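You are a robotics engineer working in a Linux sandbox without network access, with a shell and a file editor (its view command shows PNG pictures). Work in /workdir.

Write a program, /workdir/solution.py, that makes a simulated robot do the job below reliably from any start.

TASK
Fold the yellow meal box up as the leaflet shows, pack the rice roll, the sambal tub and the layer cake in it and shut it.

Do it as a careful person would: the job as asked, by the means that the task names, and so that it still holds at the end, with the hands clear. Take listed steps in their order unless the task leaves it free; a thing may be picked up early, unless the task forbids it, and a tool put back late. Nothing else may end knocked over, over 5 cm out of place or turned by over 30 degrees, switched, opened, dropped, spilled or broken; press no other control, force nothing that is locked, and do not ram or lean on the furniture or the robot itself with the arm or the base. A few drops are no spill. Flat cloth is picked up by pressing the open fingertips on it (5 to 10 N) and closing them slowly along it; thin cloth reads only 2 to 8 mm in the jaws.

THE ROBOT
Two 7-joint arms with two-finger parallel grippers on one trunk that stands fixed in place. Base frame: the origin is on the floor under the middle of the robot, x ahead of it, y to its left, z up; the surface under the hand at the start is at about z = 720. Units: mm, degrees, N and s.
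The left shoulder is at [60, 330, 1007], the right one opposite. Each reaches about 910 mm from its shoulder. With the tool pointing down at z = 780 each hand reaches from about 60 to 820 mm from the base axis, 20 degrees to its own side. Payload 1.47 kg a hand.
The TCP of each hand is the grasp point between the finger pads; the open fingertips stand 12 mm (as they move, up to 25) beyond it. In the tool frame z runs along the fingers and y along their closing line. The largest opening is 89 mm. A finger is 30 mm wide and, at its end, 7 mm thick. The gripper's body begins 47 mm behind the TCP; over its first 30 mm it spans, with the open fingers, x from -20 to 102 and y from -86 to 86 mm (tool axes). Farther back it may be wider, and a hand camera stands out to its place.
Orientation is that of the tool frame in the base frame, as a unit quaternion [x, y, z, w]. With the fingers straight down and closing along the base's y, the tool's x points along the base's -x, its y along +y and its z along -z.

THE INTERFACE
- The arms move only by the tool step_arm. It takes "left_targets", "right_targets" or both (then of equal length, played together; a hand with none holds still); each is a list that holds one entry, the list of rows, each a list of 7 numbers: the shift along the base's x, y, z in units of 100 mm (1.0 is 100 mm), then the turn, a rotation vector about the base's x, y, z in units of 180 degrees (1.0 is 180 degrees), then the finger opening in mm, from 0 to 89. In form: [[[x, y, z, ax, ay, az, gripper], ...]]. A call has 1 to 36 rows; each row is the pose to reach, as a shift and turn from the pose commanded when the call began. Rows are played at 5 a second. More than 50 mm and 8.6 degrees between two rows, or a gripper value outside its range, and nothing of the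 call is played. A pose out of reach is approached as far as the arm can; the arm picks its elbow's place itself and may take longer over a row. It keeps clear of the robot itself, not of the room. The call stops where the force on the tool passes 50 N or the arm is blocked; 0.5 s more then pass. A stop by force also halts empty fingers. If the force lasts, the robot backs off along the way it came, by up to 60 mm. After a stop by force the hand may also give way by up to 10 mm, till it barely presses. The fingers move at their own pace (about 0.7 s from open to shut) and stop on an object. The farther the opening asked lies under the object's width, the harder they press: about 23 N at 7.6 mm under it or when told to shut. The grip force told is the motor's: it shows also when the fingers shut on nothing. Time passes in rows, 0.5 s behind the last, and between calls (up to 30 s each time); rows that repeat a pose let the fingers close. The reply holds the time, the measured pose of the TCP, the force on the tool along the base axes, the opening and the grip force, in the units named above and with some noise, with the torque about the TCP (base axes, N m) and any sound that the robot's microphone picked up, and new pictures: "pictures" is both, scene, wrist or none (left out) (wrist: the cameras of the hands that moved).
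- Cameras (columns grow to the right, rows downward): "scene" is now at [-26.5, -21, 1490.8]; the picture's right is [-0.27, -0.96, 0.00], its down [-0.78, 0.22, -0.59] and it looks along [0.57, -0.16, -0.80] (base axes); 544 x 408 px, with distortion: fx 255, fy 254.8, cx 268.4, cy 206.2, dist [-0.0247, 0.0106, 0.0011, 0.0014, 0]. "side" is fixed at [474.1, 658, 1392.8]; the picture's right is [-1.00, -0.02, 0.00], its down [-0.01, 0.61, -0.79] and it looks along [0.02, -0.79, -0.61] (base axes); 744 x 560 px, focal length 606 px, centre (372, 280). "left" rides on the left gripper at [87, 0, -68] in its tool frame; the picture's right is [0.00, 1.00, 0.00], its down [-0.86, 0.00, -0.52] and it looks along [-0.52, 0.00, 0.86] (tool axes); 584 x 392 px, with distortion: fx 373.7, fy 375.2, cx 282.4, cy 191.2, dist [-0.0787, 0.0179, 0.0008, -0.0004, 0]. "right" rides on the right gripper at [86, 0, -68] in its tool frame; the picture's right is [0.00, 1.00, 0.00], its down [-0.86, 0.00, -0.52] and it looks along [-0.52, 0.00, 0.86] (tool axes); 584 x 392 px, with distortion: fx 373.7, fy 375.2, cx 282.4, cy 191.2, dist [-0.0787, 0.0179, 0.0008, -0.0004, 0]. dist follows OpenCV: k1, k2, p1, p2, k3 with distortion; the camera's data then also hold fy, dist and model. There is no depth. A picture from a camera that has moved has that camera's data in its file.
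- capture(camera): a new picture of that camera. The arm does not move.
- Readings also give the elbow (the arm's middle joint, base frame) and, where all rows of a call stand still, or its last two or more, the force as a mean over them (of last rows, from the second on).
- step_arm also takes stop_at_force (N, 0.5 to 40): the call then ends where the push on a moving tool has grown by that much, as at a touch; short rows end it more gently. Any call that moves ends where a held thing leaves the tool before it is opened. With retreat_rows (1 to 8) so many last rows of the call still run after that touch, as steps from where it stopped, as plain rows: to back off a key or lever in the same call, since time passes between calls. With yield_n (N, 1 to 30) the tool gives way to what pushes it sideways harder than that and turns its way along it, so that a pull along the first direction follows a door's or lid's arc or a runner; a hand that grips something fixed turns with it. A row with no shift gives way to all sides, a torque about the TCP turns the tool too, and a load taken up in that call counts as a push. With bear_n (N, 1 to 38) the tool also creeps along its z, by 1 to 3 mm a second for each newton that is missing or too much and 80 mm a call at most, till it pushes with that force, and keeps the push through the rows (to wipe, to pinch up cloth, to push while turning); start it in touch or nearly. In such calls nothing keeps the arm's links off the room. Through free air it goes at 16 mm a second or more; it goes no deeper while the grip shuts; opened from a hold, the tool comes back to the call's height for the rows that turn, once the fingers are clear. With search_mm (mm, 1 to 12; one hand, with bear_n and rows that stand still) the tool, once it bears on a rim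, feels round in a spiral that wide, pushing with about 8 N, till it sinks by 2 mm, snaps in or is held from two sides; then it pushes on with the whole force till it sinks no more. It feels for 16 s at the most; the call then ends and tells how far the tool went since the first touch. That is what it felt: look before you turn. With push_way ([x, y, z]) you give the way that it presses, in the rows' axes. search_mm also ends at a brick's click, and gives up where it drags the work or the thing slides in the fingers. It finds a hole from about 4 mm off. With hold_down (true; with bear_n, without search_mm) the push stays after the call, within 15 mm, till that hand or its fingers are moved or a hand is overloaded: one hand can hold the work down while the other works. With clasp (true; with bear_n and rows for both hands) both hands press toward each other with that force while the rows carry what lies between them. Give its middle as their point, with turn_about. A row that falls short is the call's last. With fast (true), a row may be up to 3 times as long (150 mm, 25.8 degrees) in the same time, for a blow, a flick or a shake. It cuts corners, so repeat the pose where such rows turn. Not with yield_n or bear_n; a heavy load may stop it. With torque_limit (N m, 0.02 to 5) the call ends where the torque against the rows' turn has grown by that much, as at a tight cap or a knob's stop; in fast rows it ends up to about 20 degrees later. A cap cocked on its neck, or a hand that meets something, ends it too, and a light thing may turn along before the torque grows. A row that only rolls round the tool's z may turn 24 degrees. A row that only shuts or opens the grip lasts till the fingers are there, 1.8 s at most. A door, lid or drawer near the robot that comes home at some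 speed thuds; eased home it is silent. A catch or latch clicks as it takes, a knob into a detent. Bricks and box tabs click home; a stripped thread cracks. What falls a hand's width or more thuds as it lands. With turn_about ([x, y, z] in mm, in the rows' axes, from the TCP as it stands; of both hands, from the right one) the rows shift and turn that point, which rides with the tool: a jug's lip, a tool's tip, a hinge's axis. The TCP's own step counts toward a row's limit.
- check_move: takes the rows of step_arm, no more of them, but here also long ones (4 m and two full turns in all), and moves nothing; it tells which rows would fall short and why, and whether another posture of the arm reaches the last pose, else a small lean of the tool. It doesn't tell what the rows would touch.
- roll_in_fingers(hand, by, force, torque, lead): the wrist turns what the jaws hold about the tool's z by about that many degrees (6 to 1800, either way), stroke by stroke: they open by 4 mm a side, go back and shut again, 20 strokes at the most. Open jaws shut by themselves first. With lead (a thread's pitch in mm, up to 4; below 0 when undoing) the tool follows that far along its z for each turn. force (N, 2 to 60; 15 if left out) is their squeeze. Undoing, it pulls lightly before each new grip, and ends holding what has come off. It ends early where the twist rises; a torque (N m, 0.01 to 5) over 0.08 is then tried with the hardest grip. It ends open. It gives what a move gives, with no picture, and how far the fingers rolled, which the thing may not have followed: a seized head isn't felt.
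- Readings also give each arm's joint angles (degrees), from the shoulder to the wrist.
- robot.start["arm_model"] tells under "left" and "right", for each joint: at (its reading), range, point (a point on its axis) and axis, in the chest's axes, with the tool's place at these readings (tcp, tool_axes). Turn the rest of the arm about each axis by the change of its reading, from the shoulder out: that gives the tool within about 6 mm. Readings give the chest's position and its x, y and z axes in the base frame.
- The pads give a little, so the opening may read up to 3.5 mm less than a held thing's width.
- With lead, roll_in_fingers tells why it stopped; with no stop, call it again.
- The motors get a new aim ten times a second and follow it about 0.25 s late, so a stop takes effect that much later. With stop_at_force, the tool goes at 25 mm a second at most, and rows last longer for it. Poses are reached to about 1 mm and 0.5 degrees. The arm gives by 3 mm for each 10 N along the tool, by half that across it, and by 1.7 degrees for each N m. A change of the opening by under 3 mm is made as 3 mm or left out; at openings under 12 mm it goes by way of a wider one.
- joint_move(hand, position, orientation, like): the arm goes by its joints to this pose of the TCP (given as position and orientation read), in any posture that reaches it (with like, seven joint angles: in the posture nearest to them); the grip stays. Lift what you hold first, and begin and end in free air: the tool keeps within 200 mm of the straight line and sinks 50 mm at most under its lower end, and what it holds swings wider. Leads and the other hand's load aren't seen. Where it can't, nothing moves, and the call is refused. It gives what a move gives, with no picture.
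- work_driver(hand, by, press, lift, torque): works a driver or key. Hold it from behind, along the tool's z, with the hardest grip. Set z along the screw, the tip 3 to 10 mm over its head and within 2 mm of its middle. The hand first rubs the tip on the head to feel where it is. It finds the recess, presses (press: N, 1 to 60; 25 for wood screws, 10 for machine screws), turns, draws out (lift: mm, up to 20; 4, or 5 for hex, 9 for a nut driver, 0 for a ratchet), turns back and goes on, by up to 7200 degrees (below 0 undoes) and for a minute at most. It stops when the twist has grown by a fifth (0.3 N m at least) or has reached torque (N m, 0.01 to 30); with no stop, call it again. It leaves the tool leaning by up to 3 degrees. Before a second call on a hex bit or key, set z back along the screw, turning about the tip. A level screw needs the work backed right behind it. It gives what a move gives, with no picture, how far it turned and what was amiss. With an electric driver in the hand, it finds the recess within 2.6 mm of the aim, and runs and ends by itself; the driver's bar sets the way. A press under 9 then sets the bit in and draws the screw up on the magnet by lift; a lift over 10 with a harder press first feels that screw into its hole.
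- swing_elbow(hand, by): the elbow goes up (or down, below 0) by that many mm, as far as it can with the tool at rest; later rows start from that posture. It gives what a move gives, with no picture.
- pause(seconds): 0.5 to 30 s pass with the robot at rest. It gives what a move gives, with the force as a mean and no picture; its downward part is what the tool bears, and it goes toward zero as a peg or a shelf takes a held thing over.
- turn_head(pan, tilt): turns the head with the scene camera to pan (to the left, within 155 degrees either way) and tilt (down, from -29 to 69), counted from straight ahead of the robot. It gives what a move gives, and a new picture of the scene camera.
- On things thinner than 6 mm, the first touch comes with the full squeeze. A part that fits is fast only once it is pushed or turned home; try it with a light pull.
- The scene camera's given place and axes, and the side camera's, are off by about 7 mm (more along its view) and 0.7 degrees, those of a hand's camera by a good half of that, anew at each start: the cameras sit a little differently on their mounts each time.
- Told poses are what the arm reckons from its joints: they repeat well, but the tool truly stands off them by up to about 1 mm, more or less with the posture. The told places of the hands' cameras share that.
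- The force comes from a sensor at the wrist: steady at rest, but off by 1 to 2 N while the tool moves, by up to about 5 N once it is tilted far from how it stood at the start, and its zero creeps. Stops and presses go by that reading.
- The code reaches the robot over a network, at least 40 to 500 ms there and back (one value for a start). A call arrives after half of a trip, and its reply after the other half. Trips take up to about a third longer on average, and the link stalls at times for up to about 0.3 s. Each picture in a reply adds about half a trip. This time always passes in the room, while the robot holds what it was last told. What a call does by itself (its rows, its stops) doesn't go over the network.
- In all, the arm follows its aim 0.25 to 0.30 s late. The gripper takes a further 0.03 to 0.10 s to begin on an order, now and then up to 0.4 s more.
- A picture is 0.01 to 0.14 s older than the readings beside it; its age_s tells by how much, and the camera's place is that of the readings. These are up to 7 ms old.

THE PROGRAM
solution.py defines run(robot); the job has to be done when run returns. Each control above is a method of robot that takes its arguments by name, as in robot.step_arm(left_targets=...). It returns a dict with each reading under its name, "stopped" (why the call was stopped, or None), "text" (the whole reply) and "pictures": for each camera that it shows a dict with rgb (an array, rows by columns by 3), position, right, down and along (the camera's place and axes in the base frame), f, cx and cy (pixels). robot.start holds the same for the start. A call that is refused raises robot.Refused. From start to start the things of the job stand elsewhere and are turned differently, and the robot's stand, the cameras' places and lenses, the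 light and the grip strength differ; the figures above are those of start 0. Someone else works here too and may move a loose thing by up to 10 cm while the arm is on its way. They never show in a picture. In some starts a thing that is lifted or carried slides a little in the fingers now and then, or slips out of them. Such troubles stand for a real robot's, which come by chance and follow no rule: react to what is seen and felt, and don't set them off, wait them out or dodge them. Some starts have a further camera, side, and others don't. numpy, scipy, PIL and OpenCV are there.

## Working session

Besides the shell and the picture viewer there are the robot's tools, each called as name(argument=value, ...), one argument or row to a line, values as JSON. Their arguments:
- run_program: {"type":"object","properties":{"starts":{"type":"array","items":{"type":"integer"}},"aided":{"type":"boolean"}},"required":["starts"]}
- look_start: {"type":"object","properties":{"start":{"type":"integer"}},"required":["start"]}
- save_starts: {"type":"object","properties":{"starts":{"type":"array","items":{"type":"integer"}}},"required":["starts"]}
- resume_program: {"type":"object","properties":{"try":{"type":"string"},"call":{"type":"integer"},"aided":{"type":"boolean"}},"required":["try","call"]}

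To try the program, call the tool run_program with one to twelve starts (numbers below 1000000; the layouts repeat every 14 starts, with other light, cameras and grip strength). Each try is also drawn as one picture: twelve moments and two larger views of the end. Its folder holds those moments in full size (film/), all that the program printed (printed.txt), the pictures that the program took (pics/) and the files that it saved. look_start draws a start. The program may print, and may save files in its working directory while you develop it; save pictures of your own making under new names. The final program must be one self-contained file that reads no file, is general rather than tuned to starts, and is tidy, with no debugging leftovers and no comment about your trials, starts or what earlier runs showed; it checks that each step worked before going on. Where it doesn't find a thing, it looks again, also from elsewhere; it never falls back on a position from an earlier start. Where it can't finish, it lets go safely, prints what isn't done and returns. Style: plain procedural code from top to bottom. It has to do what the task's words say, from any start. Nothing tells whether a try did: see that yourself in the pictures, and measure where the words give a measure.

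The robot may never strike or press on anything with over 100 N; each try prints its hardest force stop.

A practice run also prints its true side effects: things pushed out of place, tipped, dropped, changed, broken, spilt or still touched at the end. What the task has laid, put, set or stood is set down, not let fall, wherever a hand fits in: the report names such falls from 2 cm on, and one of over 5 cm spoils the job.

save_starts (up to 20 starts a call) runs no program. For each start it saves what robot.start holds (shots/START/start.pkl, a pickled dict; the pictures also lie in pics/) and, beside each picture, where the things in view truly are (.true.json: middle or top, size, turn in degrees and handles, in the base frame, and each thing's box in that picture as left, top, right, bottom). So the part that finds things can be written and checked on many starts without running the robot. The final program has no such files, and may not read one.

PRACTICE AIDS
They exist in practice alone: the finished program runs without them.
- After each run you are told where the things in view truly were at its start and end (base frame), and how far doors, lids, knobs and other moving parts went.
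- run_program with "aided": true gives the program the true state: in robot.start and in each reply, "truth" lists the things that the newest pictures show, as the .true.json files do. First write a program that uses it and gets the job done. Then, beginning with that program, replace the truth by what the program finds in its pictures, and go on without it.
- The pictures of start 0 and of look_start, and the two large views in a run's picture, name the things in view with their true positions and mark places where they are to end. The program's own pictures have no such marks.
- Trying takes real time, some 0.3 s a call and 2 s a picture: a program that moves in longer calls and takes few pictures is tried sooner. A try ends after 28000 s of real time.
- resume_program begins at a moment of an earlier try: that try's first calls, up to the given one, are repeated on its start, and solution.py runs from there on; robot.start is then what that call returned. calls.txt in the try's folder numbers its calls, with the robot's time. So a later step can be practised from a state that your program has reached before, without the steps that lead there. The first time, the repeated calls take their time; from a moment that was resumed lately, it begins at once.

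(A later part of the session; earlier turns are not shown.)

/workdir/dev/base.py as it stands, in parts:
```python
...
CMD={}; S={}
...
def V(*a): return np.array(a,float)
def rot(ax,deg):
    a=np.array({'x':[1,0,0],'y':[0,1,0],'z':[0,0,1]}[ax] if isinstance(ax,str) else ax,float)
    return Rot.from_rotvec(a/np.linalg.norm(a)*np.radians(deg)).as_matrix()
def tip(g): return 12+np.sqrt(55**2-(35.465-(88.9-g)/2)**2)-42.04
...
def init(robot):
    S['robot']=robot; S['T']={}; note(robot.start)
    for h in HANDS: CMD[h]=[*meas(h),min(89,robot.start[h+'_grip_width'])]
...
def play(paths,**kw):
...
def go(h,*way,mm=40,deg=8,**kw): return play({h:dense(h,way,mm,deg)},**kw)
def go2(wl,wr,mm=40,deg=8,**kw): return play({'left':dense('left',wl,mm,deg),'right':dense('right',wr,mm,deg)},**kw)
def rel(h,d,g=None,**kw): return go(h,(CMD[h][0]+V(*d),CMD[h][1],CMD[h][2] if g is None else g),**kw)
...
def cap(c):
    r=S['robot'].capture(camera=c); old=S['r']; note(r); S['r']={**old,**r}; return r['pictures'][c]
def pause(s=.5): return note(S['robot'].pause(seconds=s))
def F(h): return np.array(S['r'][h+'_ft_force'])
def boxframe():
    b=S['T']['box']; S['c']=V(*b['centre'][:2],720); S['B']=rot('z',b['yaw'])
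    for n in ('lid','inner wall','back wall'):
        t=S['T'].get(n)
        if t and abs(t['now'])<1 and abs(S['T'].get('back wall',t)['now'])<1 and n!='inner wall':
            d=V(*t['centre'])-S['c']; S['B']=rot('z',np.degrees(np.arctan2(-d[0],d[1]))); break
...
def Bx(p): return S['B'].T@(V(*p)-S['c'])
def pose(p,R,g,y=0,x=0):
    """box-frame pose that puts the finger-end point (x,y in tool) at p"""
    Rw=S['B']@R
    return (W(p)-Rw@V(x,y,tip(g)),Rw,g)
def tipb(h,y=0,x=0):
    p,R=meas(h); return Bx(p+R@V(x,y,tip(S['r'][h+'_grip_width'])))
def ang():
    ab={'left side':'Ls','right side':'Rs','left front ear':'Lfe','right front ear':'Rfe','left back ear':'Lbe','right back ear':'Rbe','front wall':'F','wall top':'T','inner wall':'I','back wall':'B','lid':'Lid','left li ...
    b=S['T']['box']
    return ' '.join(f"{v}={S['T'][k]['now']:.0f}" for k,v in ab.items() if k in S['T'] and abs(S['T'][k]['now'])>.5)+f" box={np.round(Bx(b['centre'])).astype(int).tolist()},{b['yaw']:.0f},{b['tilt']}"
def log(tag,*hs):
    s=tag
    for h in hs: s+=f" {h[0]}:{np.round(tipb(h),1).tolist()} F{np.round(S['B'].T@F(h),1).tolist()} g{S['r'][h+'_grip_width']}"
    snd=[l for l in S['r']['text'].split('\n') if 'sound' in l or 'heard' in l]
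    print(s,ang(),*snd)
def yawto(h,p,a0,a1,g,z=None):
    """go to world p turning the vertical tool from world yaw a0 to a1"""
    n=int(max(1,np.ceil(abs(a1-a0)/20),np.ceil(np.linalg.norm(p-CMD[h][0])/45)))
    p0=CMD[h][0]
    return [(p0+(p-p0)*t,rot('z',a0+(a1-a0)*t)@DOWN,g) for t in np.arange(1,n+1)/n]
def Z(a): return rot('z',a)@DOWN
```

run_program(
  starts=[3],
  aided=true,
)

```text
start 3: the program ran to its end; ended at 58 s after 31 calls; force stops 0; side effects: meal box is still touched; picture: runs/005_start3/film.png
truly, at the start (base frame, mm): yellow meal box middle [544.0, -16.0, 721.0], turned 5.0 degrees; rice roll middle [539.0, -304.0, 738.0], turned 25.0 degrees; yellow meal box inside top [544.0, -14.0, 723.0], turned 5.0 degrees; sambal tub middle [571.0, -372.0, 738.0], turned 25.0 degrees; layer cake middle [603.0, -440.0, 738.0], turned 25.0 degrees; yellow meal box left side middle [424.0, -26.0, 721.0], turned to -0.0 degrees (shut 90.0, open 0.0); yellow meal box back wall middle [535.0, 89.0, 721.0], turned to -0.0 degrees (shut 90.0, open 0.0); yellow meal box front wall middle [553.0, -122.0, 721.0], turned to -0.0 degrees (shut 90.0, open 0.0); yellow meal box left back ear middle [416.0, 76.0, 721.0], turned to 0.0 degrees (shut 90.0, open 0.0); yellow meal box left front ear middle [433.0, -129.0, 721.0], turned to -0.0 degrees (shut 90.0, open 0.0); yellow meal box wall top middle [556.0, -154.0, 721.0], turned to -0.0 degrees (shut 90.0, open 0.0); yellow meal box right side middle [665.0, -6.0, 721.0], turned to -0.0 degrees (shut 90.0, open 0.0); yellow meal box inner wall middle [559.0, -186.0, 721.0], turned to -0.0 degrees (shut 90.0, open 0.0); yellow meal box right back ear middle [656.0, 96.0, 721.0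], turned to 0.0 degrees (shut 90.0, open 0.0); yellow meal box right front ear middle [673.0, -108.0, 721.0], turned to -0.0 degrees (shut 90.0, open 0.0); yellow meal box lid middle [527.0, 189.0, 721.0], turned to 0.0 degrees (shut 90.0, open 0.0)
truly, at the end (base frame, mm): yellow meal box middle [547.0, -15.0, 721.0], turned 5.0 degrees; rice roll middle [539.0, -304.0, 738.0], turned 25.0 degrees; yellow meal box inside top [547.0, -13.0, 723.0], turned 5.0 degrees; sambal tub middle [571.0, -372.0, 738.0], turned 25.0 degrees; layer cake middle [603.0, -440.0, 738.0], turned 25.0 degrees; yellow meal box right side middle [668.0, -5.0, 721.0], turned to 0.0 degrees (shut 90.0, open 0.0); yellow meal box left side middle [427.0, -25.0, 721.0], turned to -0.0 degrees (shut 90.0, open 0.0); yellow meal box right front ear middle [676.0, -107.0, 722.0], turned to 0.0 degrees (shut 90.0, open 0.0); yellow meal box left back ear middle [419.0, 77.0, 722.0], turned to 0.0 degrees (shut 90.0, open 0.0); yellow meal box front wall middle [556.0, -120.0, 722.0], turned to 0.0 degrees (shut 90.0, open 0.0); yellow meal box wall top middle [559.0, -153.0, 722.0], turned to -0.0 degrees (shut 90.0, open 0.0); yellow meal box left front ear middle [436.0, -127.0, 722.0], turned to 0.0 degrees (shut 90.0, open 0.0); yellow meal box right back ear middle [659.0, 98.0, 722.0], turned to 0.0 degrees (shut 90.0, open 0.0); yellow meal box back wall middle [538.0, 90.0, 721.0], turned to 0.0 degrees (shut 90.0, open 0.0); yellow meal box inner wall middle [562.0, -184.0, 722.0], turned to -0.0 degrees (shut 90.0, open 0.0); yellow meal box left lid wing middle [421.0, 185.0, 722.0], turned to 0.0 degrees (shut 90.0, open 0.0)
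truly, parts that move: yellow meal box left side turns from 90 (shut) to 0 (open) degrees: -0 at the start, -0 to -0 on the way, -0 at the end; yellow meal box back wall turns from 90 (shut) to 0 (open) degrees: -0 at the start, -0 to -0 on the way, 0 at the end; yellow meal box front wall turns from 90 (shut) to 0 (open) degrees: -0 at the start, -0 to -0 on the way, 0 at the end; yellow meal box left back ear turns from 90 (shut) to 0 (open) degrees: 0 at the start, 0 to 0 on the way, 0 at the end; yellow meal box left front ear turns from 90 (shut) to 0 (open) degrees: -0 at the start, -0 to -0 on the way, 0 at the end; yellow meal box wall top turns from 90 (shut) to 0 (open) degrees: -0 at the start, -0 to -0 on the way, -0 at the end; yellow meal box right side turns from 90 (shut) to 0 (open) degrees: -0 at the start, -0 to -0 on the way, 0 at the end; yellow meal box inner wall turns from 90 (shut) to 0 (open) degrees: -0 at the start, -0 to -0 on the way, -0 at the end
hold r:[61.3, -28.9, 4.1] F[-6.1, -3.3, 16.4] g0.0  box=[1, 0, 1],5,0
[-9.97564050e-01  2.22044605e-16 -6.97564737e-02]
[-158.39452484   29.57105614    0.2856502 ] [-0.3 -0.2  0.7]
[-158.39452484   29.57105614    0.2856502 ] [-0.2 -0.2  0.7]
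stopped in row 1 (left hand): the force on the tool changed by as much as was asked; the commanded pose now lies on the row's line, as far along as the tool got [-146.81816359   30.01587076    0.5856502 ] [0.4 0.  0.5]
R 54.91126758843572
5 [-146.7   29.4    5.6] [ 0.7 -0.3 -0.1]  box=[3, 1, 1],5,0
10 [-146.    28.9   10.3] [ 0.3 -0.2  0. ]  box=[3, 1, 1],5,0
20 [-144.2   29.6   19.8] [ 0.1 -0.1 -0.1]  box=[3, 1, 1],5,0
30 [-139.9   29.5   28. ] [ 0.5 -0.1  0.1]  box=[3, 1, 1],5,0
45 [-131.1   29.8   33.5] [ 0.5 -0.  -0.1]  box=[3, 1, 1],5,0
60 [-119.8   29.4   41.2] [0.5 0.1 0.1]  box=[3, 1, 1],5,0
75 [-106.3   29.9   46.1] [ 0.4 -0.3  0.4]  box=[3, 1, 1],5,0
90 [-92.2  29.2  47.3] [ 0.2 -0.4  0.2]  box=[3, 1, 1],5,0
released l:[-120.6, 29.9, 53.3] F[0.4, 0.3, 0.4] g80.0  box=[3, 1, 1],5,0
10s  box=[3, 1, 1],5,0
```

```bash
cd /workdir && cat > dev/e2.py <<'E'
def run(robot):
    init(robot); boxframe(); by=S['T']['box']['yaw']
    go2(yawto('left',V(350,250,900),0,90+by,89),yawto('right',V(560,-200,900),0,180+by,0))
    go('right',pose((40,-30,60),Z(180),0),pose((40,-30,8),Z(180),0))
    go('right',pose((40,-30,-4),Z(180),0),mm=3); pause(); log('hold','right')
    R=rot('y',-4)@Z(90)
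    g=80
    def lg(t): print(t,tipb('left',g/2).round(1),(S['B'].T@F('left')).round(1),(S['B'].T@F('right')).round(1),ang())
    go('left',pose((-158,30,80),R,g,y=g/2),pose((-158,30,5),R,g,y=g/2)); 
    go('left',pose((-158,30,-3),R,g,y=g/2),stop_at_force=2); lg('table')
    rel('left',(0,0,.3)); lg('up')
    r=rel('left',S['B']@V(14,0,0),stop_at_force=2); lg('edge')
    rel('left',S['B']@V(1,0,0)); lg('+1')
    p0=Bx(CMD['left'][0]+CMD['left'][1]@V(0,g/2,tip(g)))
    Rr=-91.5-p0[0]; print('R',Rr)
    for a in (2,5,10,20,30,45,60,75,90):
        go('left',pose((-91.5-Rr*np.cos(np.radians(a)),30,p0[2]+Rr*np.sin(np.radians(a))*(1 if a<40 else .85)),R,g,y=g/2),mm=4); lg(a)
    cap('side')
    go('left',pose((-160,30,50),R,g,y=g/2),mm=10); lg('released')
    pause(10); log('10s')
    cap('side')
E
cat dev/base.py dev/e2.py > solution.py
```

```text
(no output)
```

run_program(
  starts=[3],
  aided=true,
)

```text
start 3: the program ran to its end; ended at 46 s after 22 calls; force stops 0; side effects: meal box is still touched; picture: runs/006_start3/film.png
truly, at the start (base frame, mm): yellow meal box middle [544.0, -16.0, 721.0], turned 5.0 degrees; rice roll middle [539.0, -304.0, 738.0], turned 25.0 degrees; yellow meal box inside top [544.0, -14.0, 723.0], turned 5.0 degrees; sambal tub middle [571.0, -372.0, 738.0], turned 25.0 degrees; layer cake middle [603.0, -440.0, 738.0], turned 25.0 degrees; yellow meal box left side middle [424.0, -26.0, 721.0], turned to -0.0 degrees (shut 90.0, open 0.0); yellow meal box back wall middle [535.0, 89.0, 721.0], turned to -0.0 degrees (shut 90.0, open 0.0); yellow meal box front wall middle [553.0, -122.0, 721.0], turned to -0.0 degrees (shut 90.0, open 0.0); yellow meal box left back ear middle [416.0, 76.0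, 721.0], turned to 0.0 degrees (shut 90.0, open 0.0); yellow meal box left front ear middle [433.0, -129.0, 721.0], turned to -0.0 degrees (shut 90.0, open 0.0); yellow meal box wall top middle [556.0, -154.0, 721.0], turned to -0.0 degrees (shut 90.0, open 0.0); yellow meal box right side middle [665.0, -6.0, 721.0], turned to -0.0 degrees (shut 90.0, open 0.0); yellow meal box inner wall middle [559.0, -186.0, 721.0], turned to -0.0 degrees (shut 90.0, open 0.0); yellow meal box right back ear middle [656.0, 96.0, 721.0], turned to 0.0 degrees (shut 90.0, open 0.0); yellow meal box right front ear middle [673.0, -108.0, 721.0], turned to -0.0 degrees (shut 90.0, open 0.0); yellow meal box lid middle [527.0, 189.0, 721.0], turned to 0.0 degrees (shut 90.0, open 0.0)
truly, at the end (base frame, mm): yellow meal box middle [551.0, -15.0, 721.0], turned 5.0 degrees; rice roll middle [539.0, -304.0, 738.0], turned 25.0 degrees; yellow meal box inside top [551.0, -13.0, 723.0], turned 5.0 degrees; sambal tub middle [571.0, -372.0, 738.0], turned 25.0 degrees; layer cake middle [603.0, -440.0, 738.0], turned 25.0 degrees; yellow meal box left side middle [430.0, -25.0, 722.0], turned to 0.2 degrees (shut 90.0, open 0.0); yellow meal box front wall middle [560.0, -120.0, 722.0], turned to 0.0 degrees (shut 90.0, open 0.0); yellow meal box right side middle [671.0, -5.0, 722.0], turned to 0.0 degrees (shut 90.0, open 0.0); yellow meal box left back ear middle [422.0, 77.0, 722.0], turned to 0.0 degrees (shut 90.0, open 0.0); yellow meal box wall top middle [563.0, -153.0, 722.0], turned to -0.0 degrees (shut 90.0, open 0.0); yellow meal box right front ear middle [680.0, -107.0, 722.0], turned to 0.0 degrees (shut 90.0, open 0.0); yellow meal box back wall middle [542.0, 90.0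, 721.0], turned to -0.0 degrees (shut 90.0, open 0.0); yellow meal box inner wall middle [565.0, -184.0, 722.0], turned to -0.0 degrees (shut 90.0, open 0.0); yellow meal box left front ear middle [439.0, -128.0, 722.0], turned to 0.0 degrees (shut 90.0, open 0.0); yellow meal box right back ear middle [662.0, 98.0, 722.0], turned to 0.0 degrees (shut 90.0, open 0.0); yellow meal box left lid wing middle [424.0, 185.0, 722.0], turned to 0.0 degrees (shut 90.0, open 0.0)
truly, parts that move: yellow meal box left side turns from 90 (shut) to 0 (open) degrees: -0 at the start, -0 to 0.2 on the way, 0.2 at the end; yellow meal box back wall turns from 90 (shut) to 0 (open) degrees: -0 at the start, -0 to -0 on the way, -0 at the end; yellow meal box front wall turns from 90 (shut) to 0 (open) degrees: -0 at the start, -0 to -0 on the way, 0 at the end; yellow meal box left back ear turns from 90 (shut) to 0 (open) degrees: 0 at the start, 0 to 0 on the way, 0 at the end; yellow meal box left front ear turns from 90 (shut) to 0 (open) degrees: -0 at the start, -0 to -0 on the way, 0 at the end; yellow meal box wall top turns from 90 (shut) to 0 (open) degrees: -0 at the start, -0 to -0 on the way, -0 at the end; yellow meal box right side turns from 90 (shut) to 0 (open) degrees: -0 at the start, -0 to -0 on the way, 0 at the end; yellow meal box inner wall turns from 90 (shut) to 0 (open) degrees: -0 at the start, -0 to -0 on the way, -0 at the end
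hold r:[41.2, -29.4, 4.2] F[-4.1, -2.8, 13.1] g0.0  box=[1, 0, 1],5,0
table [-158.5   29.9    0.3] [0.5 0.5 1.6] [-0.1 -0.3  0.8]  box=[1, 0, 1],5,0
up [-158.6   29.9    0.3] [0.6 0.2 1.5] [-0.2 -0.1  0.6]  box=[1, 0, 1],5,0
edge [-143.8   30.7    0.4] [-0.1  0.2  0.7] [ 0.1 -0.4  1.1]  box=[6, 1, 1],5,0
+1 [-143.1   30.     0.5] [-0.3  0.3  0. ] [ 0.2 -0.2  0.5]  box=[6, 1, 2],5,0
R 51.961356604777166
2 [-142.7   29.6    2.4] [ 0.6  0.1 -0.1] [ 0.1 -0.1  0.5]  box=[7, 0, 2],5,0
5 [-143.1   29.8    4.4] [ 0.4 -0.   0. ] [-0.4 -0.1  0.7]  box=[7, 0, 2],5,0
10 [-142.4   29.3    9.4] [ 0.1 -0.1  0. ] [-0.4  0.   0.6]  box=[7, 0, 2],5,0
20 [-140.1   30.2   18.1] [ 0.5 -0.   0.1] [-0.3 -0.1  0.5]  box=[7, 0, 1],5,0
30 [-135.7   30.3   26.6] [0.3 0.1 0.2] [-0.2 -0.2  0.6]  box=[7, 0, 1],5,0
45 [-127.7   30.    31.6] [ 0.2 -0.  -0.1] [-0.3 -0.3  0.8]  box=[7, 0, 1],5,0
60 [-117.4   29.5   38.3] [ 0.4  0.2 -0.2] [-0.3 -0.2  0.7]  box=[7, 0, 1],5,0
75 [-104.7   29.8   42.5] [-0.  -0.1  0.2] [-0.2 -0.2  0.6]  box=[7, 0, 1],5,0
90 [-90.3  29.9  44.3] [ 0.7 -0.1  0. ] [ 0.2 -0.1  0.4]  box=[7, 0, 2],5,0
released [-160.    30.1   49.2] [ 0.1  0.3 -0.1] [-0.  -0.1  0.3]  box=[7, 0, 2],5,0
10s  box=[7, 0, 1],5,0
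```

```bash
cd /workdir && cat > dev/e2.py <<'E'
def run(robot):
    init(robot); boxframe(); by=S['T']['box']['yaw']
    go2(yawto('left',V(350,250,900),0,90+by,89),yawto('right',V(560,-200,900),0,180+by,0))
    go('right',pose((40,-30,60),Z(180),0),pose((40,-30,8),Z(180),0))
    go('right',pose((40,-30,-4),Z(180),0),mm=3); pause(); log('hold','right')
    R=rot('y',-4)@Z(90)
    g=80
    def lg(t): print(t,tipb('left',g/2).round(1),(S['B'].T@F('left')).round(1),(S['B'].T@F('right')).round(1),ang())
    go('left',pose((-158,30,80),R,g,y=g/2),pose((-158,30,5),R,g,y=g/2)); 
    go('left',pose((-153,30,0.5),R,g,y=g/2)); lg('table')
    for x in np.arange(-151,-144,.7):
        go('left',pose((x,30,0.5),R,g,y=g/2)); lg(round(x,1))
        if (S['B'].T@F('left'))[0]<-3.5: break
    p0=Bx(CMD['left'][0]+CMD['left'][1]@V(0,g/2,tip(g)))
    Rr=-91.5-p0[0]; print('R',Rr)
    for a in (2,5,10,20,30,45,60,75,90):
        go('left',pose((-91.5-Rr*np.cos(np.radians(a)),30,p0[2]+Rr*np.sin(np.radians(a))*(1 if a<40 else .85)),R,g,y=g/2),mm=4); lg(a)
    cap('side')
    go('left',pose((-160,30,50),R,g,y=g/2),mm=10); lg('released')
    pause(10); log('10s')
    cap('side')
E
cat dev/base.py dev/e2.py > solution.py
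```

```text
(no output)
```

run_program(
  starts=[3],
  aided=true,
)

```text
start 3: the program ran to its end; ended at 53 s after 29 calls; force stops 0; side effects: meal box is still touched; picture: runs/007_start3/film.png
truly, at the start (base frame, mm): yellow meal box middle [544.0, -16.0, 721.0], turned 5.0 degrees; rice roll middle [539.0, -304.0, 738.0], turned 25.0 degrees; yellow meal box inside top [544.0, -14.0, 723.0], turned 5.0 degrees; sambal tub middle [571.0, -372.0, 738.0], turned 25.0 degrees; layer cake middle [603.0, -440.0, 738.0], turned 25.0 degrees; yellow meal box left side middle [424.0, -26.0, 721.0], turned to -0.0 degrees (shut 90.0, open 0.0); yellow meal box back wall middle [535.0, 89.0, 721.0], turned to -0.0 degrees (shut 90.0, open 0.0); yellow meal box front wall middle [553.0, -122.0, 721.0], turned to -0.0 degrees (shut 90.0, open 0.0); yellow meal box left back ear middle [416.0, 76.0, 721.0], turned to 0.0 degrees (shut 90.0, open 0.0); yellow meal box left front ear middle [433.0, -129.0, 721.0], turned to -0.0 degrees (shut 90.0, open 0.0); yellow meal box wall top middle [556.0, -154.0, 721.0], turned to -0.0 degrees (shut 90.0, open 0.0); yellow meal box right side middle [665.0, -6.0, 721.0], turned to -0.0 degrees (shut 90.0, open 0.0); yellow meal box inner wall middle [559.0, -186.0, 721.0], turned to -0.0 degrees (shut 90.0, open 0.0); yellow meal box right back ear middle [656.0, 96.0, 721.0], turned to 0.0 degrees (shut 90.0, open 0.0); yellow meal box right front ear middle [673.0, -108.0, 721.0], turned to -0.0 degrees (shut 90.0, open 0.0); yellow meal box lid middle [527.0, 189.0, 721.0], turned to 0.0 degrees (shut 90.0, open 0.0)
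truly, at the end (base frame, mm): yellow meal box middle [547.0, -15.0, 721.0], turned 5.0 degrees; rice roll middle [539.0, -304.0, 738.0], turned 25.0 degrees; yellow meal box inside top [547.0, -13.0, 723.0], turned 5.0 degrees; sambal tub middle [571.0, -372.0, 738.0], turned 25.0 degrees; layer cake middle [603.0, -440.0, 738.0], turned 25.0 degrees; yellow meal box left side middle [427.0, -25.0, 722.0], turned to 0.7 degrees (shut 90.0, open 0.0); yellow meal box front wall middle [556.0, -120.0, 722.0], turned to 0.0 degrees (shut 90.0, open 0.0); yellow meal box right side middle [667.0, -5.0, 722.0], turned to 0.0 degrees (shut 90.0, open 0.0); yellow meal box left back ear middle [418.0, 77.0, 722.0], turned to 0.0 degrees (shut 90.0, open 0.0); yellow meal box right front ear middle [676.0, -107.0, 722.0], turned to 0.0 degrees (shut 90.0, open 0.0); yellow meal box wall top middle [559.0, -153.0, 722.0], turned to -0.0 degrees (shut 90.0, open 0.0); yellow meal box back wall middle [538.0, 90.0, 721.0], turned to 0.0 degrees (shut 90.0, open 0.0); yellow meal box inner wall middle [561.0, -184.0, 722.0], turned to -0.0 degrees (shut 90.0, open 0.0); yellow meal box left front ear middle [435.0, -127.0, 722.0], turned to -0.0 degrees (shut 90.0, open 0.0); yellow meal box right back ear middle [658.0, 97.0, 722.0], turned to 0.0 degrees (shut 90.0, open 0.0); yellow meal box left lid wing middle [421.0, 185.0, 722.0], turned to 0.0 degrees (shut 90.0, open 0.0)
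truly, parts that move: yellow meal box left side turns from 90 (shut) to 0 (open) degrees: -0 at the start, -0 to 3.5 on the way, 0.7 at the end; yellow meal box back wall turns from 90 (shut) to 0 (open) degrees: -0 at the start, -0 to -0 on the way, 0 at the end; yellow meal box front wall turns from 90 (shut) to 0 (open) degrees: -0 at the start, -0 to -0 on the way, 0 at the end; yellow meal box left back ear turns from 90 (shut) to 0 (open) degrees: 0 at the start, 0 to 0 on the way, 0 at the end; yellow meal box left front ear turns from 90 (shut) to 0 (open) degrees: -0 at the start, -0 to -0 on the way, -0 at the end; yellow meal box wall top turns from 90 (shut) to 0 (open) degrees: -0 at the start, -0 to -0 on the way, -0 at the end; yellow meal box right side turns from 90 (shut) to 0 (open) degrees: -0 at the start, -0 to -0 on the way, 0 at the end; yellow meal box inner wall turns from 90 (shut) to 0 (open) degrees: -0 at the start, -0 to -0 on the way, -0 at the end
hold r:[41.2, -29.4, 4.2] F[-4.1, -2.8, 13.1] g0.0  box=[1, 0, 1],5,0
table [-153.3   29.5    0.6] [ 0.4 -0.1  0.2] [-4.3 -3.1 13.4]  box=[1, 0, 1],5,0
-151.0 [-151.    29.9    1. ] [ 0.1 -0.3  0.1] [-4.2 -2.9 13.3]  box=[1, 0, 1],5,0
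-150.3 [-150.7   29.8    1.1] [ 0.3 -0.2  0.1] [-4.1 -2.9 13.2]  box=[1, 0, 1],5,0
-149.6 [-149.4   30.5    1.2] [ 0.3 -0.3  0.2] [-4.1 -3.  13.2]  box=[1, 0, 1],5,0
-148.9 [-149.    30.     0.3] [ 0.3 -0.4  0.2] [-4.1 -2.9 13.2]  box=[1, 0, 1],5,0
-148.2 [-148.6   29.7    0.7] [-0.5 -0.2  0.2] [-3.8 -2.8 13.2]  box=[1, 0, 1],5,0
-147.5 [-147.7   30.3    0.9] [-1.  -0.6  0.1] [-3.3 -2.4 12.8]  box=[1, 1, 1],5,0
-146.8 [-147.3   30.5    0.8] [-2.   0.3  0.1] [-3.  -2.2 12.6]  box=[2, 1, 1],5,0
-146.1 [-147.3   30.6    0.9] [-2.3  0.6  0.1] [-2.7 -2.1 12.5]  box=[2, 1, 1],5,0
-145.4 [-146.7   30.3    0.9] [-2.7  1.1  0.3] [-1.8 -1.8 12. ]  box=[2, 1, 1],5,0
-144.7 [-146.5   30.6    0.8] [-3.3  0.3  0.5] [-0.9 -1.4 11.5]  box=[3, 1, 1],5,0
R 53.20000000000016
2 [-146.1   30.3    2.3] [-3.5  1.2 -0.4] [-0.8 -1.4 11.6] Ls=1 box=[3, 1, 1],5,0
5 [-145.8   30.3    4.6] [-3.2  1.3 -0.3] [-0.7 -1.4 11.6] Ls=4 box=[3, 1, 1],5,0
10 [-143.4   30.4   10. ] [0.3 0.3 0.2] [-0.6 -1.4 11.5] Ls=1 box=[3, 1, 1],5,0
20 [-141.4   30.2   19. ] [ 0.6  0.1 -0.1] [-0.7 -1.3 11.5] Ls=1 box=[3, 1, 1],5,0
30 [-137.3   30.2   27. ] [0.7 0.  0.1] [-0.6 -1.5 11.6] Ls=1 box=[3, 1, 1],5,0
45 [-129.2   30.1   33. ] [0.1 0.2 0.2] [-0.6 -1.6 11.7] Ls=1 box=[3, 1, 1],5,0
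60 [-118.3   30.5   40.3] [ 0.3 -0.3  0.1] [-0.7 -1.6 11.5] Ls=1 box=[3, 1, 1],5,0
75 [-105.2   30.2   44.7] [ 0.1  0.1 -0.1] [-0.6 -1.5 11.4] Ls=1 box=[3, 1, 1],5,0
90 [-91.2  30.   46. ] [ 0.5 -0.2  0.2] [-0.2 -1.4 11. ] Ls=1 box=[3, 1, 1],5,0
released [-160.2   31.    50. ] [ 0.3 -0.3  0.2] [-0.5 -1.3 11.1] Ls=1 box=[3, 1, 1],5,0
10s Ls=1 box=[3, 1, 1],5,0
```

```bash
cd /workdir && cat > dev/e2.py <<'E'
def run(robot):
    init(robot); boxframe(); by=S['T']['box']['yaw']
    go2(yawto('left',V(350,250,900),0,90+by,89),yawto('right',V(560,-200,900),0,180+by,0))
    go('right',pose((50,-30,60),Z(180),0),pose((50,-30,6),Z(180),0))
    play({'right':[CMD['right']]*3},bear_n=28,hold_down=True); log('hold','right')
    R=rot('y',-4)@Z(90)
    g=80
    def lg(t): print(t,tipb('left',g/2).round(1),(S['B'].T@F('left')).round(1),(S['B'].T@F('right')).round(1),ang())
    go('left',pose((-158,30,80),R,g,y=g/2),pose((-158,30,5),R,g,y=g/2)); 
    go('left',pose((-153,30,0.3),R,g,y=g/2)); lg('table')
    for x in np.arange(-148,-138,1.5):
        go('left',pose((x,30,0.3),R,g,y=g/2)); lg(round(x,1))
        if (S['B'].T@F('left'))[0]<-6: break
    p0=Bx(CMD['left'][0]+CMD['left'][1]@V(0,g/2,tip(g)))
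    Rr=-91.5-p0[0]; print('R',Rr)
    def arc(a): return pose((-91.5-Rr*np.cos(np.radians(a)),30,p0[2]+Rr*np.sin(np.radians(a))*(1 if a<20 else .85)),R,g,y=g/2)
    go('left',*[arc(a) for a in (3,7,11,15,20,25,30)]); lg(30)
    for a in (45,60,75,90):
        go('left',arc(a),mm=4); lg(a)
    cap('side')
    go('left',pose((-160,30,45),R,g,y=g/2),mm=10); lg('released')
    pause(10); log('10s')
    cap('side')
E
cat dev/base.py dev/e2.py > solution.py
```

```text
(no output)
```

run_program(
  starts=[3],
  aided=true,
)

```text
start 3: the program ran to its end; ended at 47 s after 21 calls; force stops 0; side effects: meal box is still touched; picture: runs/008_start3/film.png
truly, at the start (base frame, mm): yellow meal box middle [544.0, -16.0, 721.0], turned 5.0 degrees; rice roll middle [539.0, -304.0, 738.0], turned 25.0 degrees; yellow meal box inside top [544.0, -14.0, 723.0], turned 5.0 degrees; sambal tub middle [571.0, -372.0, 738.0], turned 25.0 degrees; layer cake middle [603.0, -440.0, 738.0], turned 25.0 degrees; yellow meal box left side middle [424.0, -26.0, 721.0], turned to -0.0 degrees (shut 90.0, open 0.0); yellow meal box back wall middle [535.0, 89.0, 721.0], turned to -0.0 degrees (shut 90.0, open 0.0); yellow meal box front wall middle [553.0, -122.0, 721.0], turned to -0.0 degrees (shut 90.0, open 0.0); yellow meal box left back ear middle [416.0, 76.0, 721.0], turned to 0.0 degrees (shut 90.0, open 0.0); yellow meal box left front ear middle [433.0, -129.0, 721.0], turned to -0.0 degrees (shut 90.0, open 0.0); yellow meal box wall top middle [556.0, -154.0, 721.0], turned to -0.0 degrees (shut 90.0, open 0.0); yellow meal box right side middle [665.0, -6.0, 721.0], turned to -0.0 degrees (shut 90.0, open 0.0); yellow meal box inner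 wall middle [559.0, -186.0, 721.0], turned to -0.0 degrees (shut 90.0, open 0.0); yellow meal box right back ear middle [656.0, 96.0, 721.0], turned to 0.0 degrees (shut 90.0, open 0.0); yellow meal box right front ear middle [673.0, -108.0, 721.0], turned to -0.0 degrees (shut 90.0, open 0.0); yellow meal box lid middle [527.0, 189.0, 721.0], turned to 0.0 degrees (shut 90.0, open 0.0)
truly, at the end (base frame, mm): yellow meal box middle [552.0, -13.0, 721.0], turned 5.0 degrees; rice roll middle [539.0, -304.0, 738.0], turned 25.0 degrees; yellow meal box inside top [552.0, -12.0, 723.0], turned 5.0 degrees; sambal tub middle [571.0, -372.0, 738.0], turned 25.0 degrees; layer cake middle [603.0, -440.0, 738.0], turned 25.0 degrees; yellow meal box left side middle [441.0, -23.0, 742.0], turned to 44.7 degrees (shut 90.0, open 0.0); yellow meal box right side middle [673.0, -3.0, 722.0], turned to 0.0 degrees (shut 90.0, open 0.0); yellow meal box left back ear middle [432.0, 79.0, 742.0], turned to 0.0 degrees (shut 90.0, open 0.0); yellow meal box front wall middle [562.0, -119.0, 722.0], turned to 0.0 degrees (shut 90.0, open 0.0); yellow meal box right front ear middle [681.0, -105.0, 722.0], turned to 0.0 degrees (shut 90.0, open 0.0); yellow meal box wall top middle [564.0, -151.0, 722.0], turned to -0.0 degrees (shut 90.0, open 0.0); yellow meal box left front ear middle [450.0, -125.0, 742.0], turned to 0.0 degrees (shut 90.0, open 0.0); yellow meal box back wall middle [543.0, 92.0, 721.0], turned to 0.0 degrees (shut 90.0, open 0.0); yellow meal box inner wall middle [567.0, -183.0, 722.0], turned to -0.0 degrees (shut 90.0, open 0.0); yellow meal box right back ear middle [664.0, 99.0, 722.0], turned to 0.0 degrees (shut 90.0, open 0.0); yellow meal box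 left lid wing middle [426.0, 186.0, 722.0], turned to 0.0 degrees (shut 90.0, open 0.0)
truly, parts that move: yellow meal box left side turns from 90 (shut) to 0 (open) degrees: -0 at the start, -0 to 92.5 on the way, 44.7 at the end; yellow meal box back wall turns from 90 (shut) to 0 (open) degrees: -0 at the start, -0 to -0 on the way, 0 at the end; yellow meal box front wall turns from 90 (shut) to 0 (open) degrees: -0 at the start, -0 to -0 on the way, 0 at the end; yellow meal box left back ear turns from 90 (shut) to 0 (open) degrees: 0 at the start, 0 to 0 on the way, 0 at the end; yellow meal box left front ear turns from 90 (shut) to 0 (open) degrees: -0 at the start, -0 to -0 on the way, 0 at the end; yellow meal box wall top turns from 90 (shut) to 0 (open) degrees: -0 at the start, -0 to -0 on the way, -0 at the end; yellow meal box right side turns from 90 (shut) to 0 (open) degrees: -0 at the start, -0 to -0 on the way, 0 at the end; yellow meal box inner wall turns from 90 (shut) to 0 (open) degrees: -0 at the start, -0 to -0 on the way, -0 at the end
hold r:[52.2, -28.2, 3.9] F[-8.7, -5.0, 24.0] g0.0  box=[2, 1, 1],5,0
table [-152.7   30.2    0.7] [ 0.1 -0.   0.7] [-9.  -6.  27.5]  box=[2, 1, 1],5,0
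-148.0 [-147.5   29.7    0.4] [ 0.3 -0.4  0.2] [-8.9 -5.8 27.2]  box=[2, 1, 1],5,0
-146.5 [-146.6   30.     0.7] [-0.9  0.3  0.1] [-8.7 -5.8 27.1]  box=[3, 1, 1],5,0
-145.0 [-146.2   30.     0.7] [-2.1  1.1  0.2] [-8.  -5.6 26.5]  box=[3, 1, 1],5,0
-143.5 [-145.7   30.     0.4] [-3.3  1.5  0.4] [-7.1 -5.  26.2]  box=[3, 2, 1],5,0
-142.0 [-144.7   29.8    0.6] [-4.6  1.5  1.2] [-6.8 -5.  27.3]  box=[4, 2, 1],5,0
-140.5 [-144.2   29.9    0.6] [-5.6  1.7  1.8] [-6.2 -4.7 26.9]  box=[4, 2, 1],5,0
-139.0 [-143.5   30.     0.6] [-7.   1.8  1.1] [-4.6 -3.9 26.1]  box=[5, 2, 1],5,0
R 47.50000000000006
30 [-138.    30.5   18.7] [-8.5  2.6 -0.6] [-2.2 -3.1 26.2] Ls=18 box=[6, 2, 1],5,0
45 [-132.1   30.5   28.9] [-10.6   4.4   2.3] [-1.3 -3.5 27.2] Ls=29 box=[7, 2, 1],5,0
60 [-123.8   29.9   38.3] [-14.1   6.1   8.2] [ 0.4 -3.2 26.3] Ls=40 box=[8, 2, 1],5,0
75 [-110.4   29.6   49.2] [-13.9   8.1  16.2] [-0.  -3.8 27.7] Ls=56 box=[8, 1, 1],5,0
90 [-91.1  29.9  55. ] [-3.7  5.7 15. ] [-0.5 -4.  28.4] Ls=86 box=[8, 1, 1],5,0
released [-160.7   29.7   44.7] [ 0.3 -0.1  0.2] [-0.6 -3.9 28.4] Ls=45 box=[8, 1, 1],5,0
10s Ls=45 box=[8, 2, 1],5,0
```

```bash
cd /workdir
cat > dev/e2.py <<'E'
def run(robot):
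    init(robot); boxframe(); by=S['T']['box']['yaw']
    go2(yawto('left',V(350,250,900),0,90+by,89),yawto('right',V(560,-200,900),0,180+by,0))
    go('right',pose((110,-50,60),Z(180),0),pose((110,-50,6),Z(180),0))
    play({'right':[CMD['right']]*3},bear_n=28,hold_down=True); log('hold','right')
    R=rot('y',-4)@Z(90)
    g=80
    def lg(t): print(t,tipb('left',g/2).round(1),(S['B'].T@F('left')).round(1),ang())
    go('left',pose((-158,30,80),R,g,y=g/2),pose((-158,30,5),R,g,y=g/2)); 
    go('left',pose((-153,30,0.3),R,g,y=g/2)); 
    go('left',pose((-139,30,0.3),R,g,y=g/2),mm=3); lg('edge')
    hx=tipb('left',g/2)[0]+58.5
    def arc(a,r,d=0): return pose((hx-r*np.cos(np.radians(a))+d,30,.3+r*np.sin(np.radians(a))),R,g,y=g/2)
    go('left',*[arc(a,58.5,d) for a,d in ((3,4),(7,4),(11,4),(15,3),(20,2),(25,1),(30,0))]); lg(30)
    go('left',*[arc(a,58.5,-1) for a in (40,50,60)]); lg(60)
    go('left',*[arc(a,r,-1) for a,r in ((70,56),(80,50),(90,46))]); lg(90)
    def arc2(a,r=46): 
        a=np.radians(a); return pose((hx-r*np.cos(a)-1.5*np.sin(a),30,1.5+r*np.sin(a)-1.5*np.cos(a)),R,g,y=g/2)
    for A in (100,120,140,155,168):
        go('left',*[arc2(a) for a in np.linspace(90,A,6)]); pause(); lg(A)
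        go('left',*[arc2(a) for a in np.linspace(A,90,6)]); pause(); lg('at90')
        go('left',pose((-150,30,46),R,g,y=g/2)); pause(); lg('   free')
        go('left',arc2(90),mm=10)
    go('left',pose((-150,30,46),R,g,y=g/2)); pause(20); lg('   free 20s')
    cap('side')
E
cat dev/base.py dev/e2.py > solution.py
```

```text
(no output)
```

run_program(
  starts=[3],
  aided=true,
)

```text
start 3: the program ran to its end; ended at 103 s after 47 calls; force stops 0; side effects: meal box right side is still touched; picture: runs/009_start3/film.png
truly, at the start (base frame, mm): yellow meal box middle [544.0, -16.0, 721.0], turned 5.0 degrees; rice roll middle [539.0, -304.0, 738.0], turned 25.0 degrees; yellow meal box inside top [544.0, -14.0, 723.0], turned 5.0 degrees; sambal tub middle [571.0, -372.0, 738.0], turned 25.0 degrees; layer cake middle [603.0, -440.0, 738.0], turned 25.0 degrees; yellow meal box left side middle [424.0, -26.0, 721.0], turned to -0.0 degrees (shut 90.0, open 0.0); yellow meal box back wall middle [535.0, 89.0, 721.0], turned to -0.0 degrees (shut 90.0, open 0.0); yellow meal box front wall middle [553.0, -122.0, 721.0], turned to -0.0 degrees (shut 90.0, open 0.0); yellow meal box left back ear middle [416.0, 76.0, 721.0], turned to 0.0 degrees (shut 90.0, open 0.0); yellow meal box left front ear middle [433.0, -129.0, 721.0], turned to -0.0 degrees (shut 90.0, open 0.0); yellow meal box wall top middle [556.0, -154.0, 721.0], turned to -0.0 degrees (shut 90.0, open 0.0); yellow meal box right side middle [665.0, -6.0, 721.0], turned to -0.0 degrees (shut 90.0, open 0.0); yellow meal box inner wall middle [559.0, -186.0, 721.0], turned to -0.0 degrees (shut 90.0, open 0.0); yellow meal box right back ear middle [656.0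, 96.0, 721.0], turned to 0.0 degrees (shut 90.0, open 0.0); yellow meal box right front ear middle [673.0, -108.0, 721.0], turned to -0.0 degrees (shut 90.0, open 0.0); yellow meal box lid middle [527.0, 189.0, 721.0], turned to 0.0 degrees (shut 90.0, open 0.0)
truly, at the end (base frame, mm): yellow meal box middle [553.0, -13.0, 722.0], turned 5.0 degrees; rice roll middle [539.0, -304.0, 738.0], turned 25.0 degrees; yellow meal box inside top [553.0, -11.0, 723.0], turned 5.0 degrees; sambal tub middle [571.0, -372.0, 738.0], turned 25.0 degrees; layer cake middle [603.0, -440.0, 738.0], turned 25.0 degrees; yellow meal box right side middle [673.0, -3.0, 721.0], turned to -0.0 degrees (shut 90.0, open 0.0); yellow meal box right front ear middle [681.0, -106.0, 722.0], turned to 0.2 degrees (shut 90.0, open 0.0); yellow meal box left side middle [433.0, -23.0, 726.0], turned to 8.7 degrees (shut 90.0, open 0.0); yellow meal box left back ear middle [425.0, 80.0, 726.0], turned to -0.1 degrees (shut 90.0, open 0.0); yellow meal box front wall middle [561.0, -118.0, 722.0], turned to 0.5 degrees (shut 90.0, open 0.0); yellow meal box wall top middle [564.0, -151.0, 722.0], turned to -0.0 degrees (shut 90.0, open 0.0); yellow meal box left front ear middle [441.0, -125.0, 726.0], turned to -0.1 degrees (shut 90.0, open 0.0); yellow meal box right back ear middle [665.0, 99.0, 722.0], turned to 0.0 degrees (shut 90.0, open 0.0); yellow meal box back wall middle [544.0, 92.0, 722.0], turned to -0.0 degrees (shut 90.0, open 0.0); yellow meal box inner wall middle [566.0, -183.0, 722.0], turned to -0.0 degrees (shut 90.0, open 0.0); yellow meal box left lid wing middle [427.0, 187.0, 722.0], turned to -0.0 degrees (shut 90.0, open 0.0)
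truly, parts that move: yellow meal box left side turns from 90 (shut) to 0 (open) degrees: -0 at the start, -0 to 8.7 on the way, 8.7 at the end; yellow meal box back wall turns from 90 (shut) to 0 (open) degrees: -0 at the start, -0 to 1.7 on the way, -0 at the end; yellow meal box front wall turns from 90 (shut) to 0 (open) degrees: -0 at the start, -0 to 1 on the way, 0.5 at the end; yellow meal box left back ear turns from 90 (shut) to 0 (open) degrees: 0 at the start, -0.1 to 0 on the way, -0.1 at the end; yellow meal box left front ear turns from 90 (shut) to 0 (open) degrees: -0 at the start, -0.1 to -0 on the way, -0.1 at the end; yellow meal box wall top turns from 90 (shut) to 0 (open) degrees: -0 at the start, -0 to -0 on the way, -0 at the end; yellow meal box right side turns from 90 (shut) to 0 (open) degrees: -0 at the start, -0 to 5.7 on the way, -0 at the end; yellow meal box inner wall turns from 90 (shut) to 0 (open) degrees: -0 at the start, -0 to -0 on the way, -0 at the end
hold r:[112.8, -48.3, 4.0] F[-7.5, -3.8, 22.6] g0.0  box=[3, 1, 2],5,0
edge [-143.6   29.8    0.4] [-5.7  1.1  2.4]  box=[5, 2, 2],5,0
30 [-140.5   30.5   27.4] [-6.2  1.2 -0.2] Ls=3 Rs=6 F=1 B=2 box=[6, 1, 11],5,6
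60 [-115.1   29.3   50.4] [ 0.2 -0.   0.3] Ls=9 box=[9, 2, 2],5,0
90 [-85.9  29.5  46.1] [ 0.4 -0.  -0.2] Ls=9 box=[9, 2, 2],5,0
100 [-78.8  29.7  46.3] [ 0.3 -0.1  0.3] Ls=9 box=[9, 2, 2],5,0
at90 [-86.9  29.2  46.6] [ 0.1 -0.1  0.1] Ls=9 box=[9, 2, 2],5,0
   free [-150.2   29.5   45.7] [ 0.1 -0.  -0.1] Ls=9 box=[9, 2, 2],5,0
120 [-63.7  29.4  42. ] [-0.2  0.1  0.1] Ls=9 box=[9, 2, 2],5,0
at90 [-86.5  29.7  47. ] [0.  0.  0.3] Ls=9 box=[9, 2, 2],5,0
   free [-149.4   29.3   45.6] [0.4 0.1 0.5] Ls=9 box=[9, 2, 2],5,0
140 [-51.2  29.4  32.1] [ 0.1 -0.7  0.2] Ls=9 box=[9, 2, 2],5,0
at90 [-86.6  29.7  47.2] [0.5 0.1 0.1] Ls=9 box=[9, 2, 2],5,0
   free [-149.7   29.7   45.9] [0.3 0.2 0.1] Ls=9 box=[9, 2, 2],5,0
155 [-44.4  29.7  21.8] [0.1 0.2 0.2] Ls=9 box=[9, 2, 2],5,0
at90 [-86.5  29.5  46.9] [ 0.7 -0.4  0.1] Ls=9 box=[9, 2, 2],5,0
   free [-150.1   29.5   45.7] [0.4 0.1 0. ] Ls=9 box=[9, 2, 2],5,0
168 [-40.4  29.7  11.9] [ 0.7 -0.1  0. ] Ls=9 box=[9, 2, 2],5,0
at90 [-86.7  29.7  47.4] [ 0.5  0.1 -0.1] Ls=9 box=[9, 2, 2],5,0
   free [-149.8   29.3   45.8] [ 0.4  0.1 -0.1] Ls=9 box=[9, 2, 2],5,0
   free 20s [-149.9   29.6   45.4] [ 0.8  0.2 -0.1] Ls=9 box=[9, 2, 2],5,0
```

```bash
cd /workdir && sed -i 's/(110,-50,/(70,-55,/g; s/Z(90)/Z(270)/; s/0,90+by,89/0,270+by,89/; s/y=g\/2/y=-g\/2/g; s/,g\/2)/,-g\/2)/g; s/,30,/,45,/g' dev/e2.py && sed -i 's/(25,1),(30,0)/(25,1),(30,0)/' dev/e2.py && cat dev/base.py dev/e2.py > solution.py
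```

```text
(no output)
```

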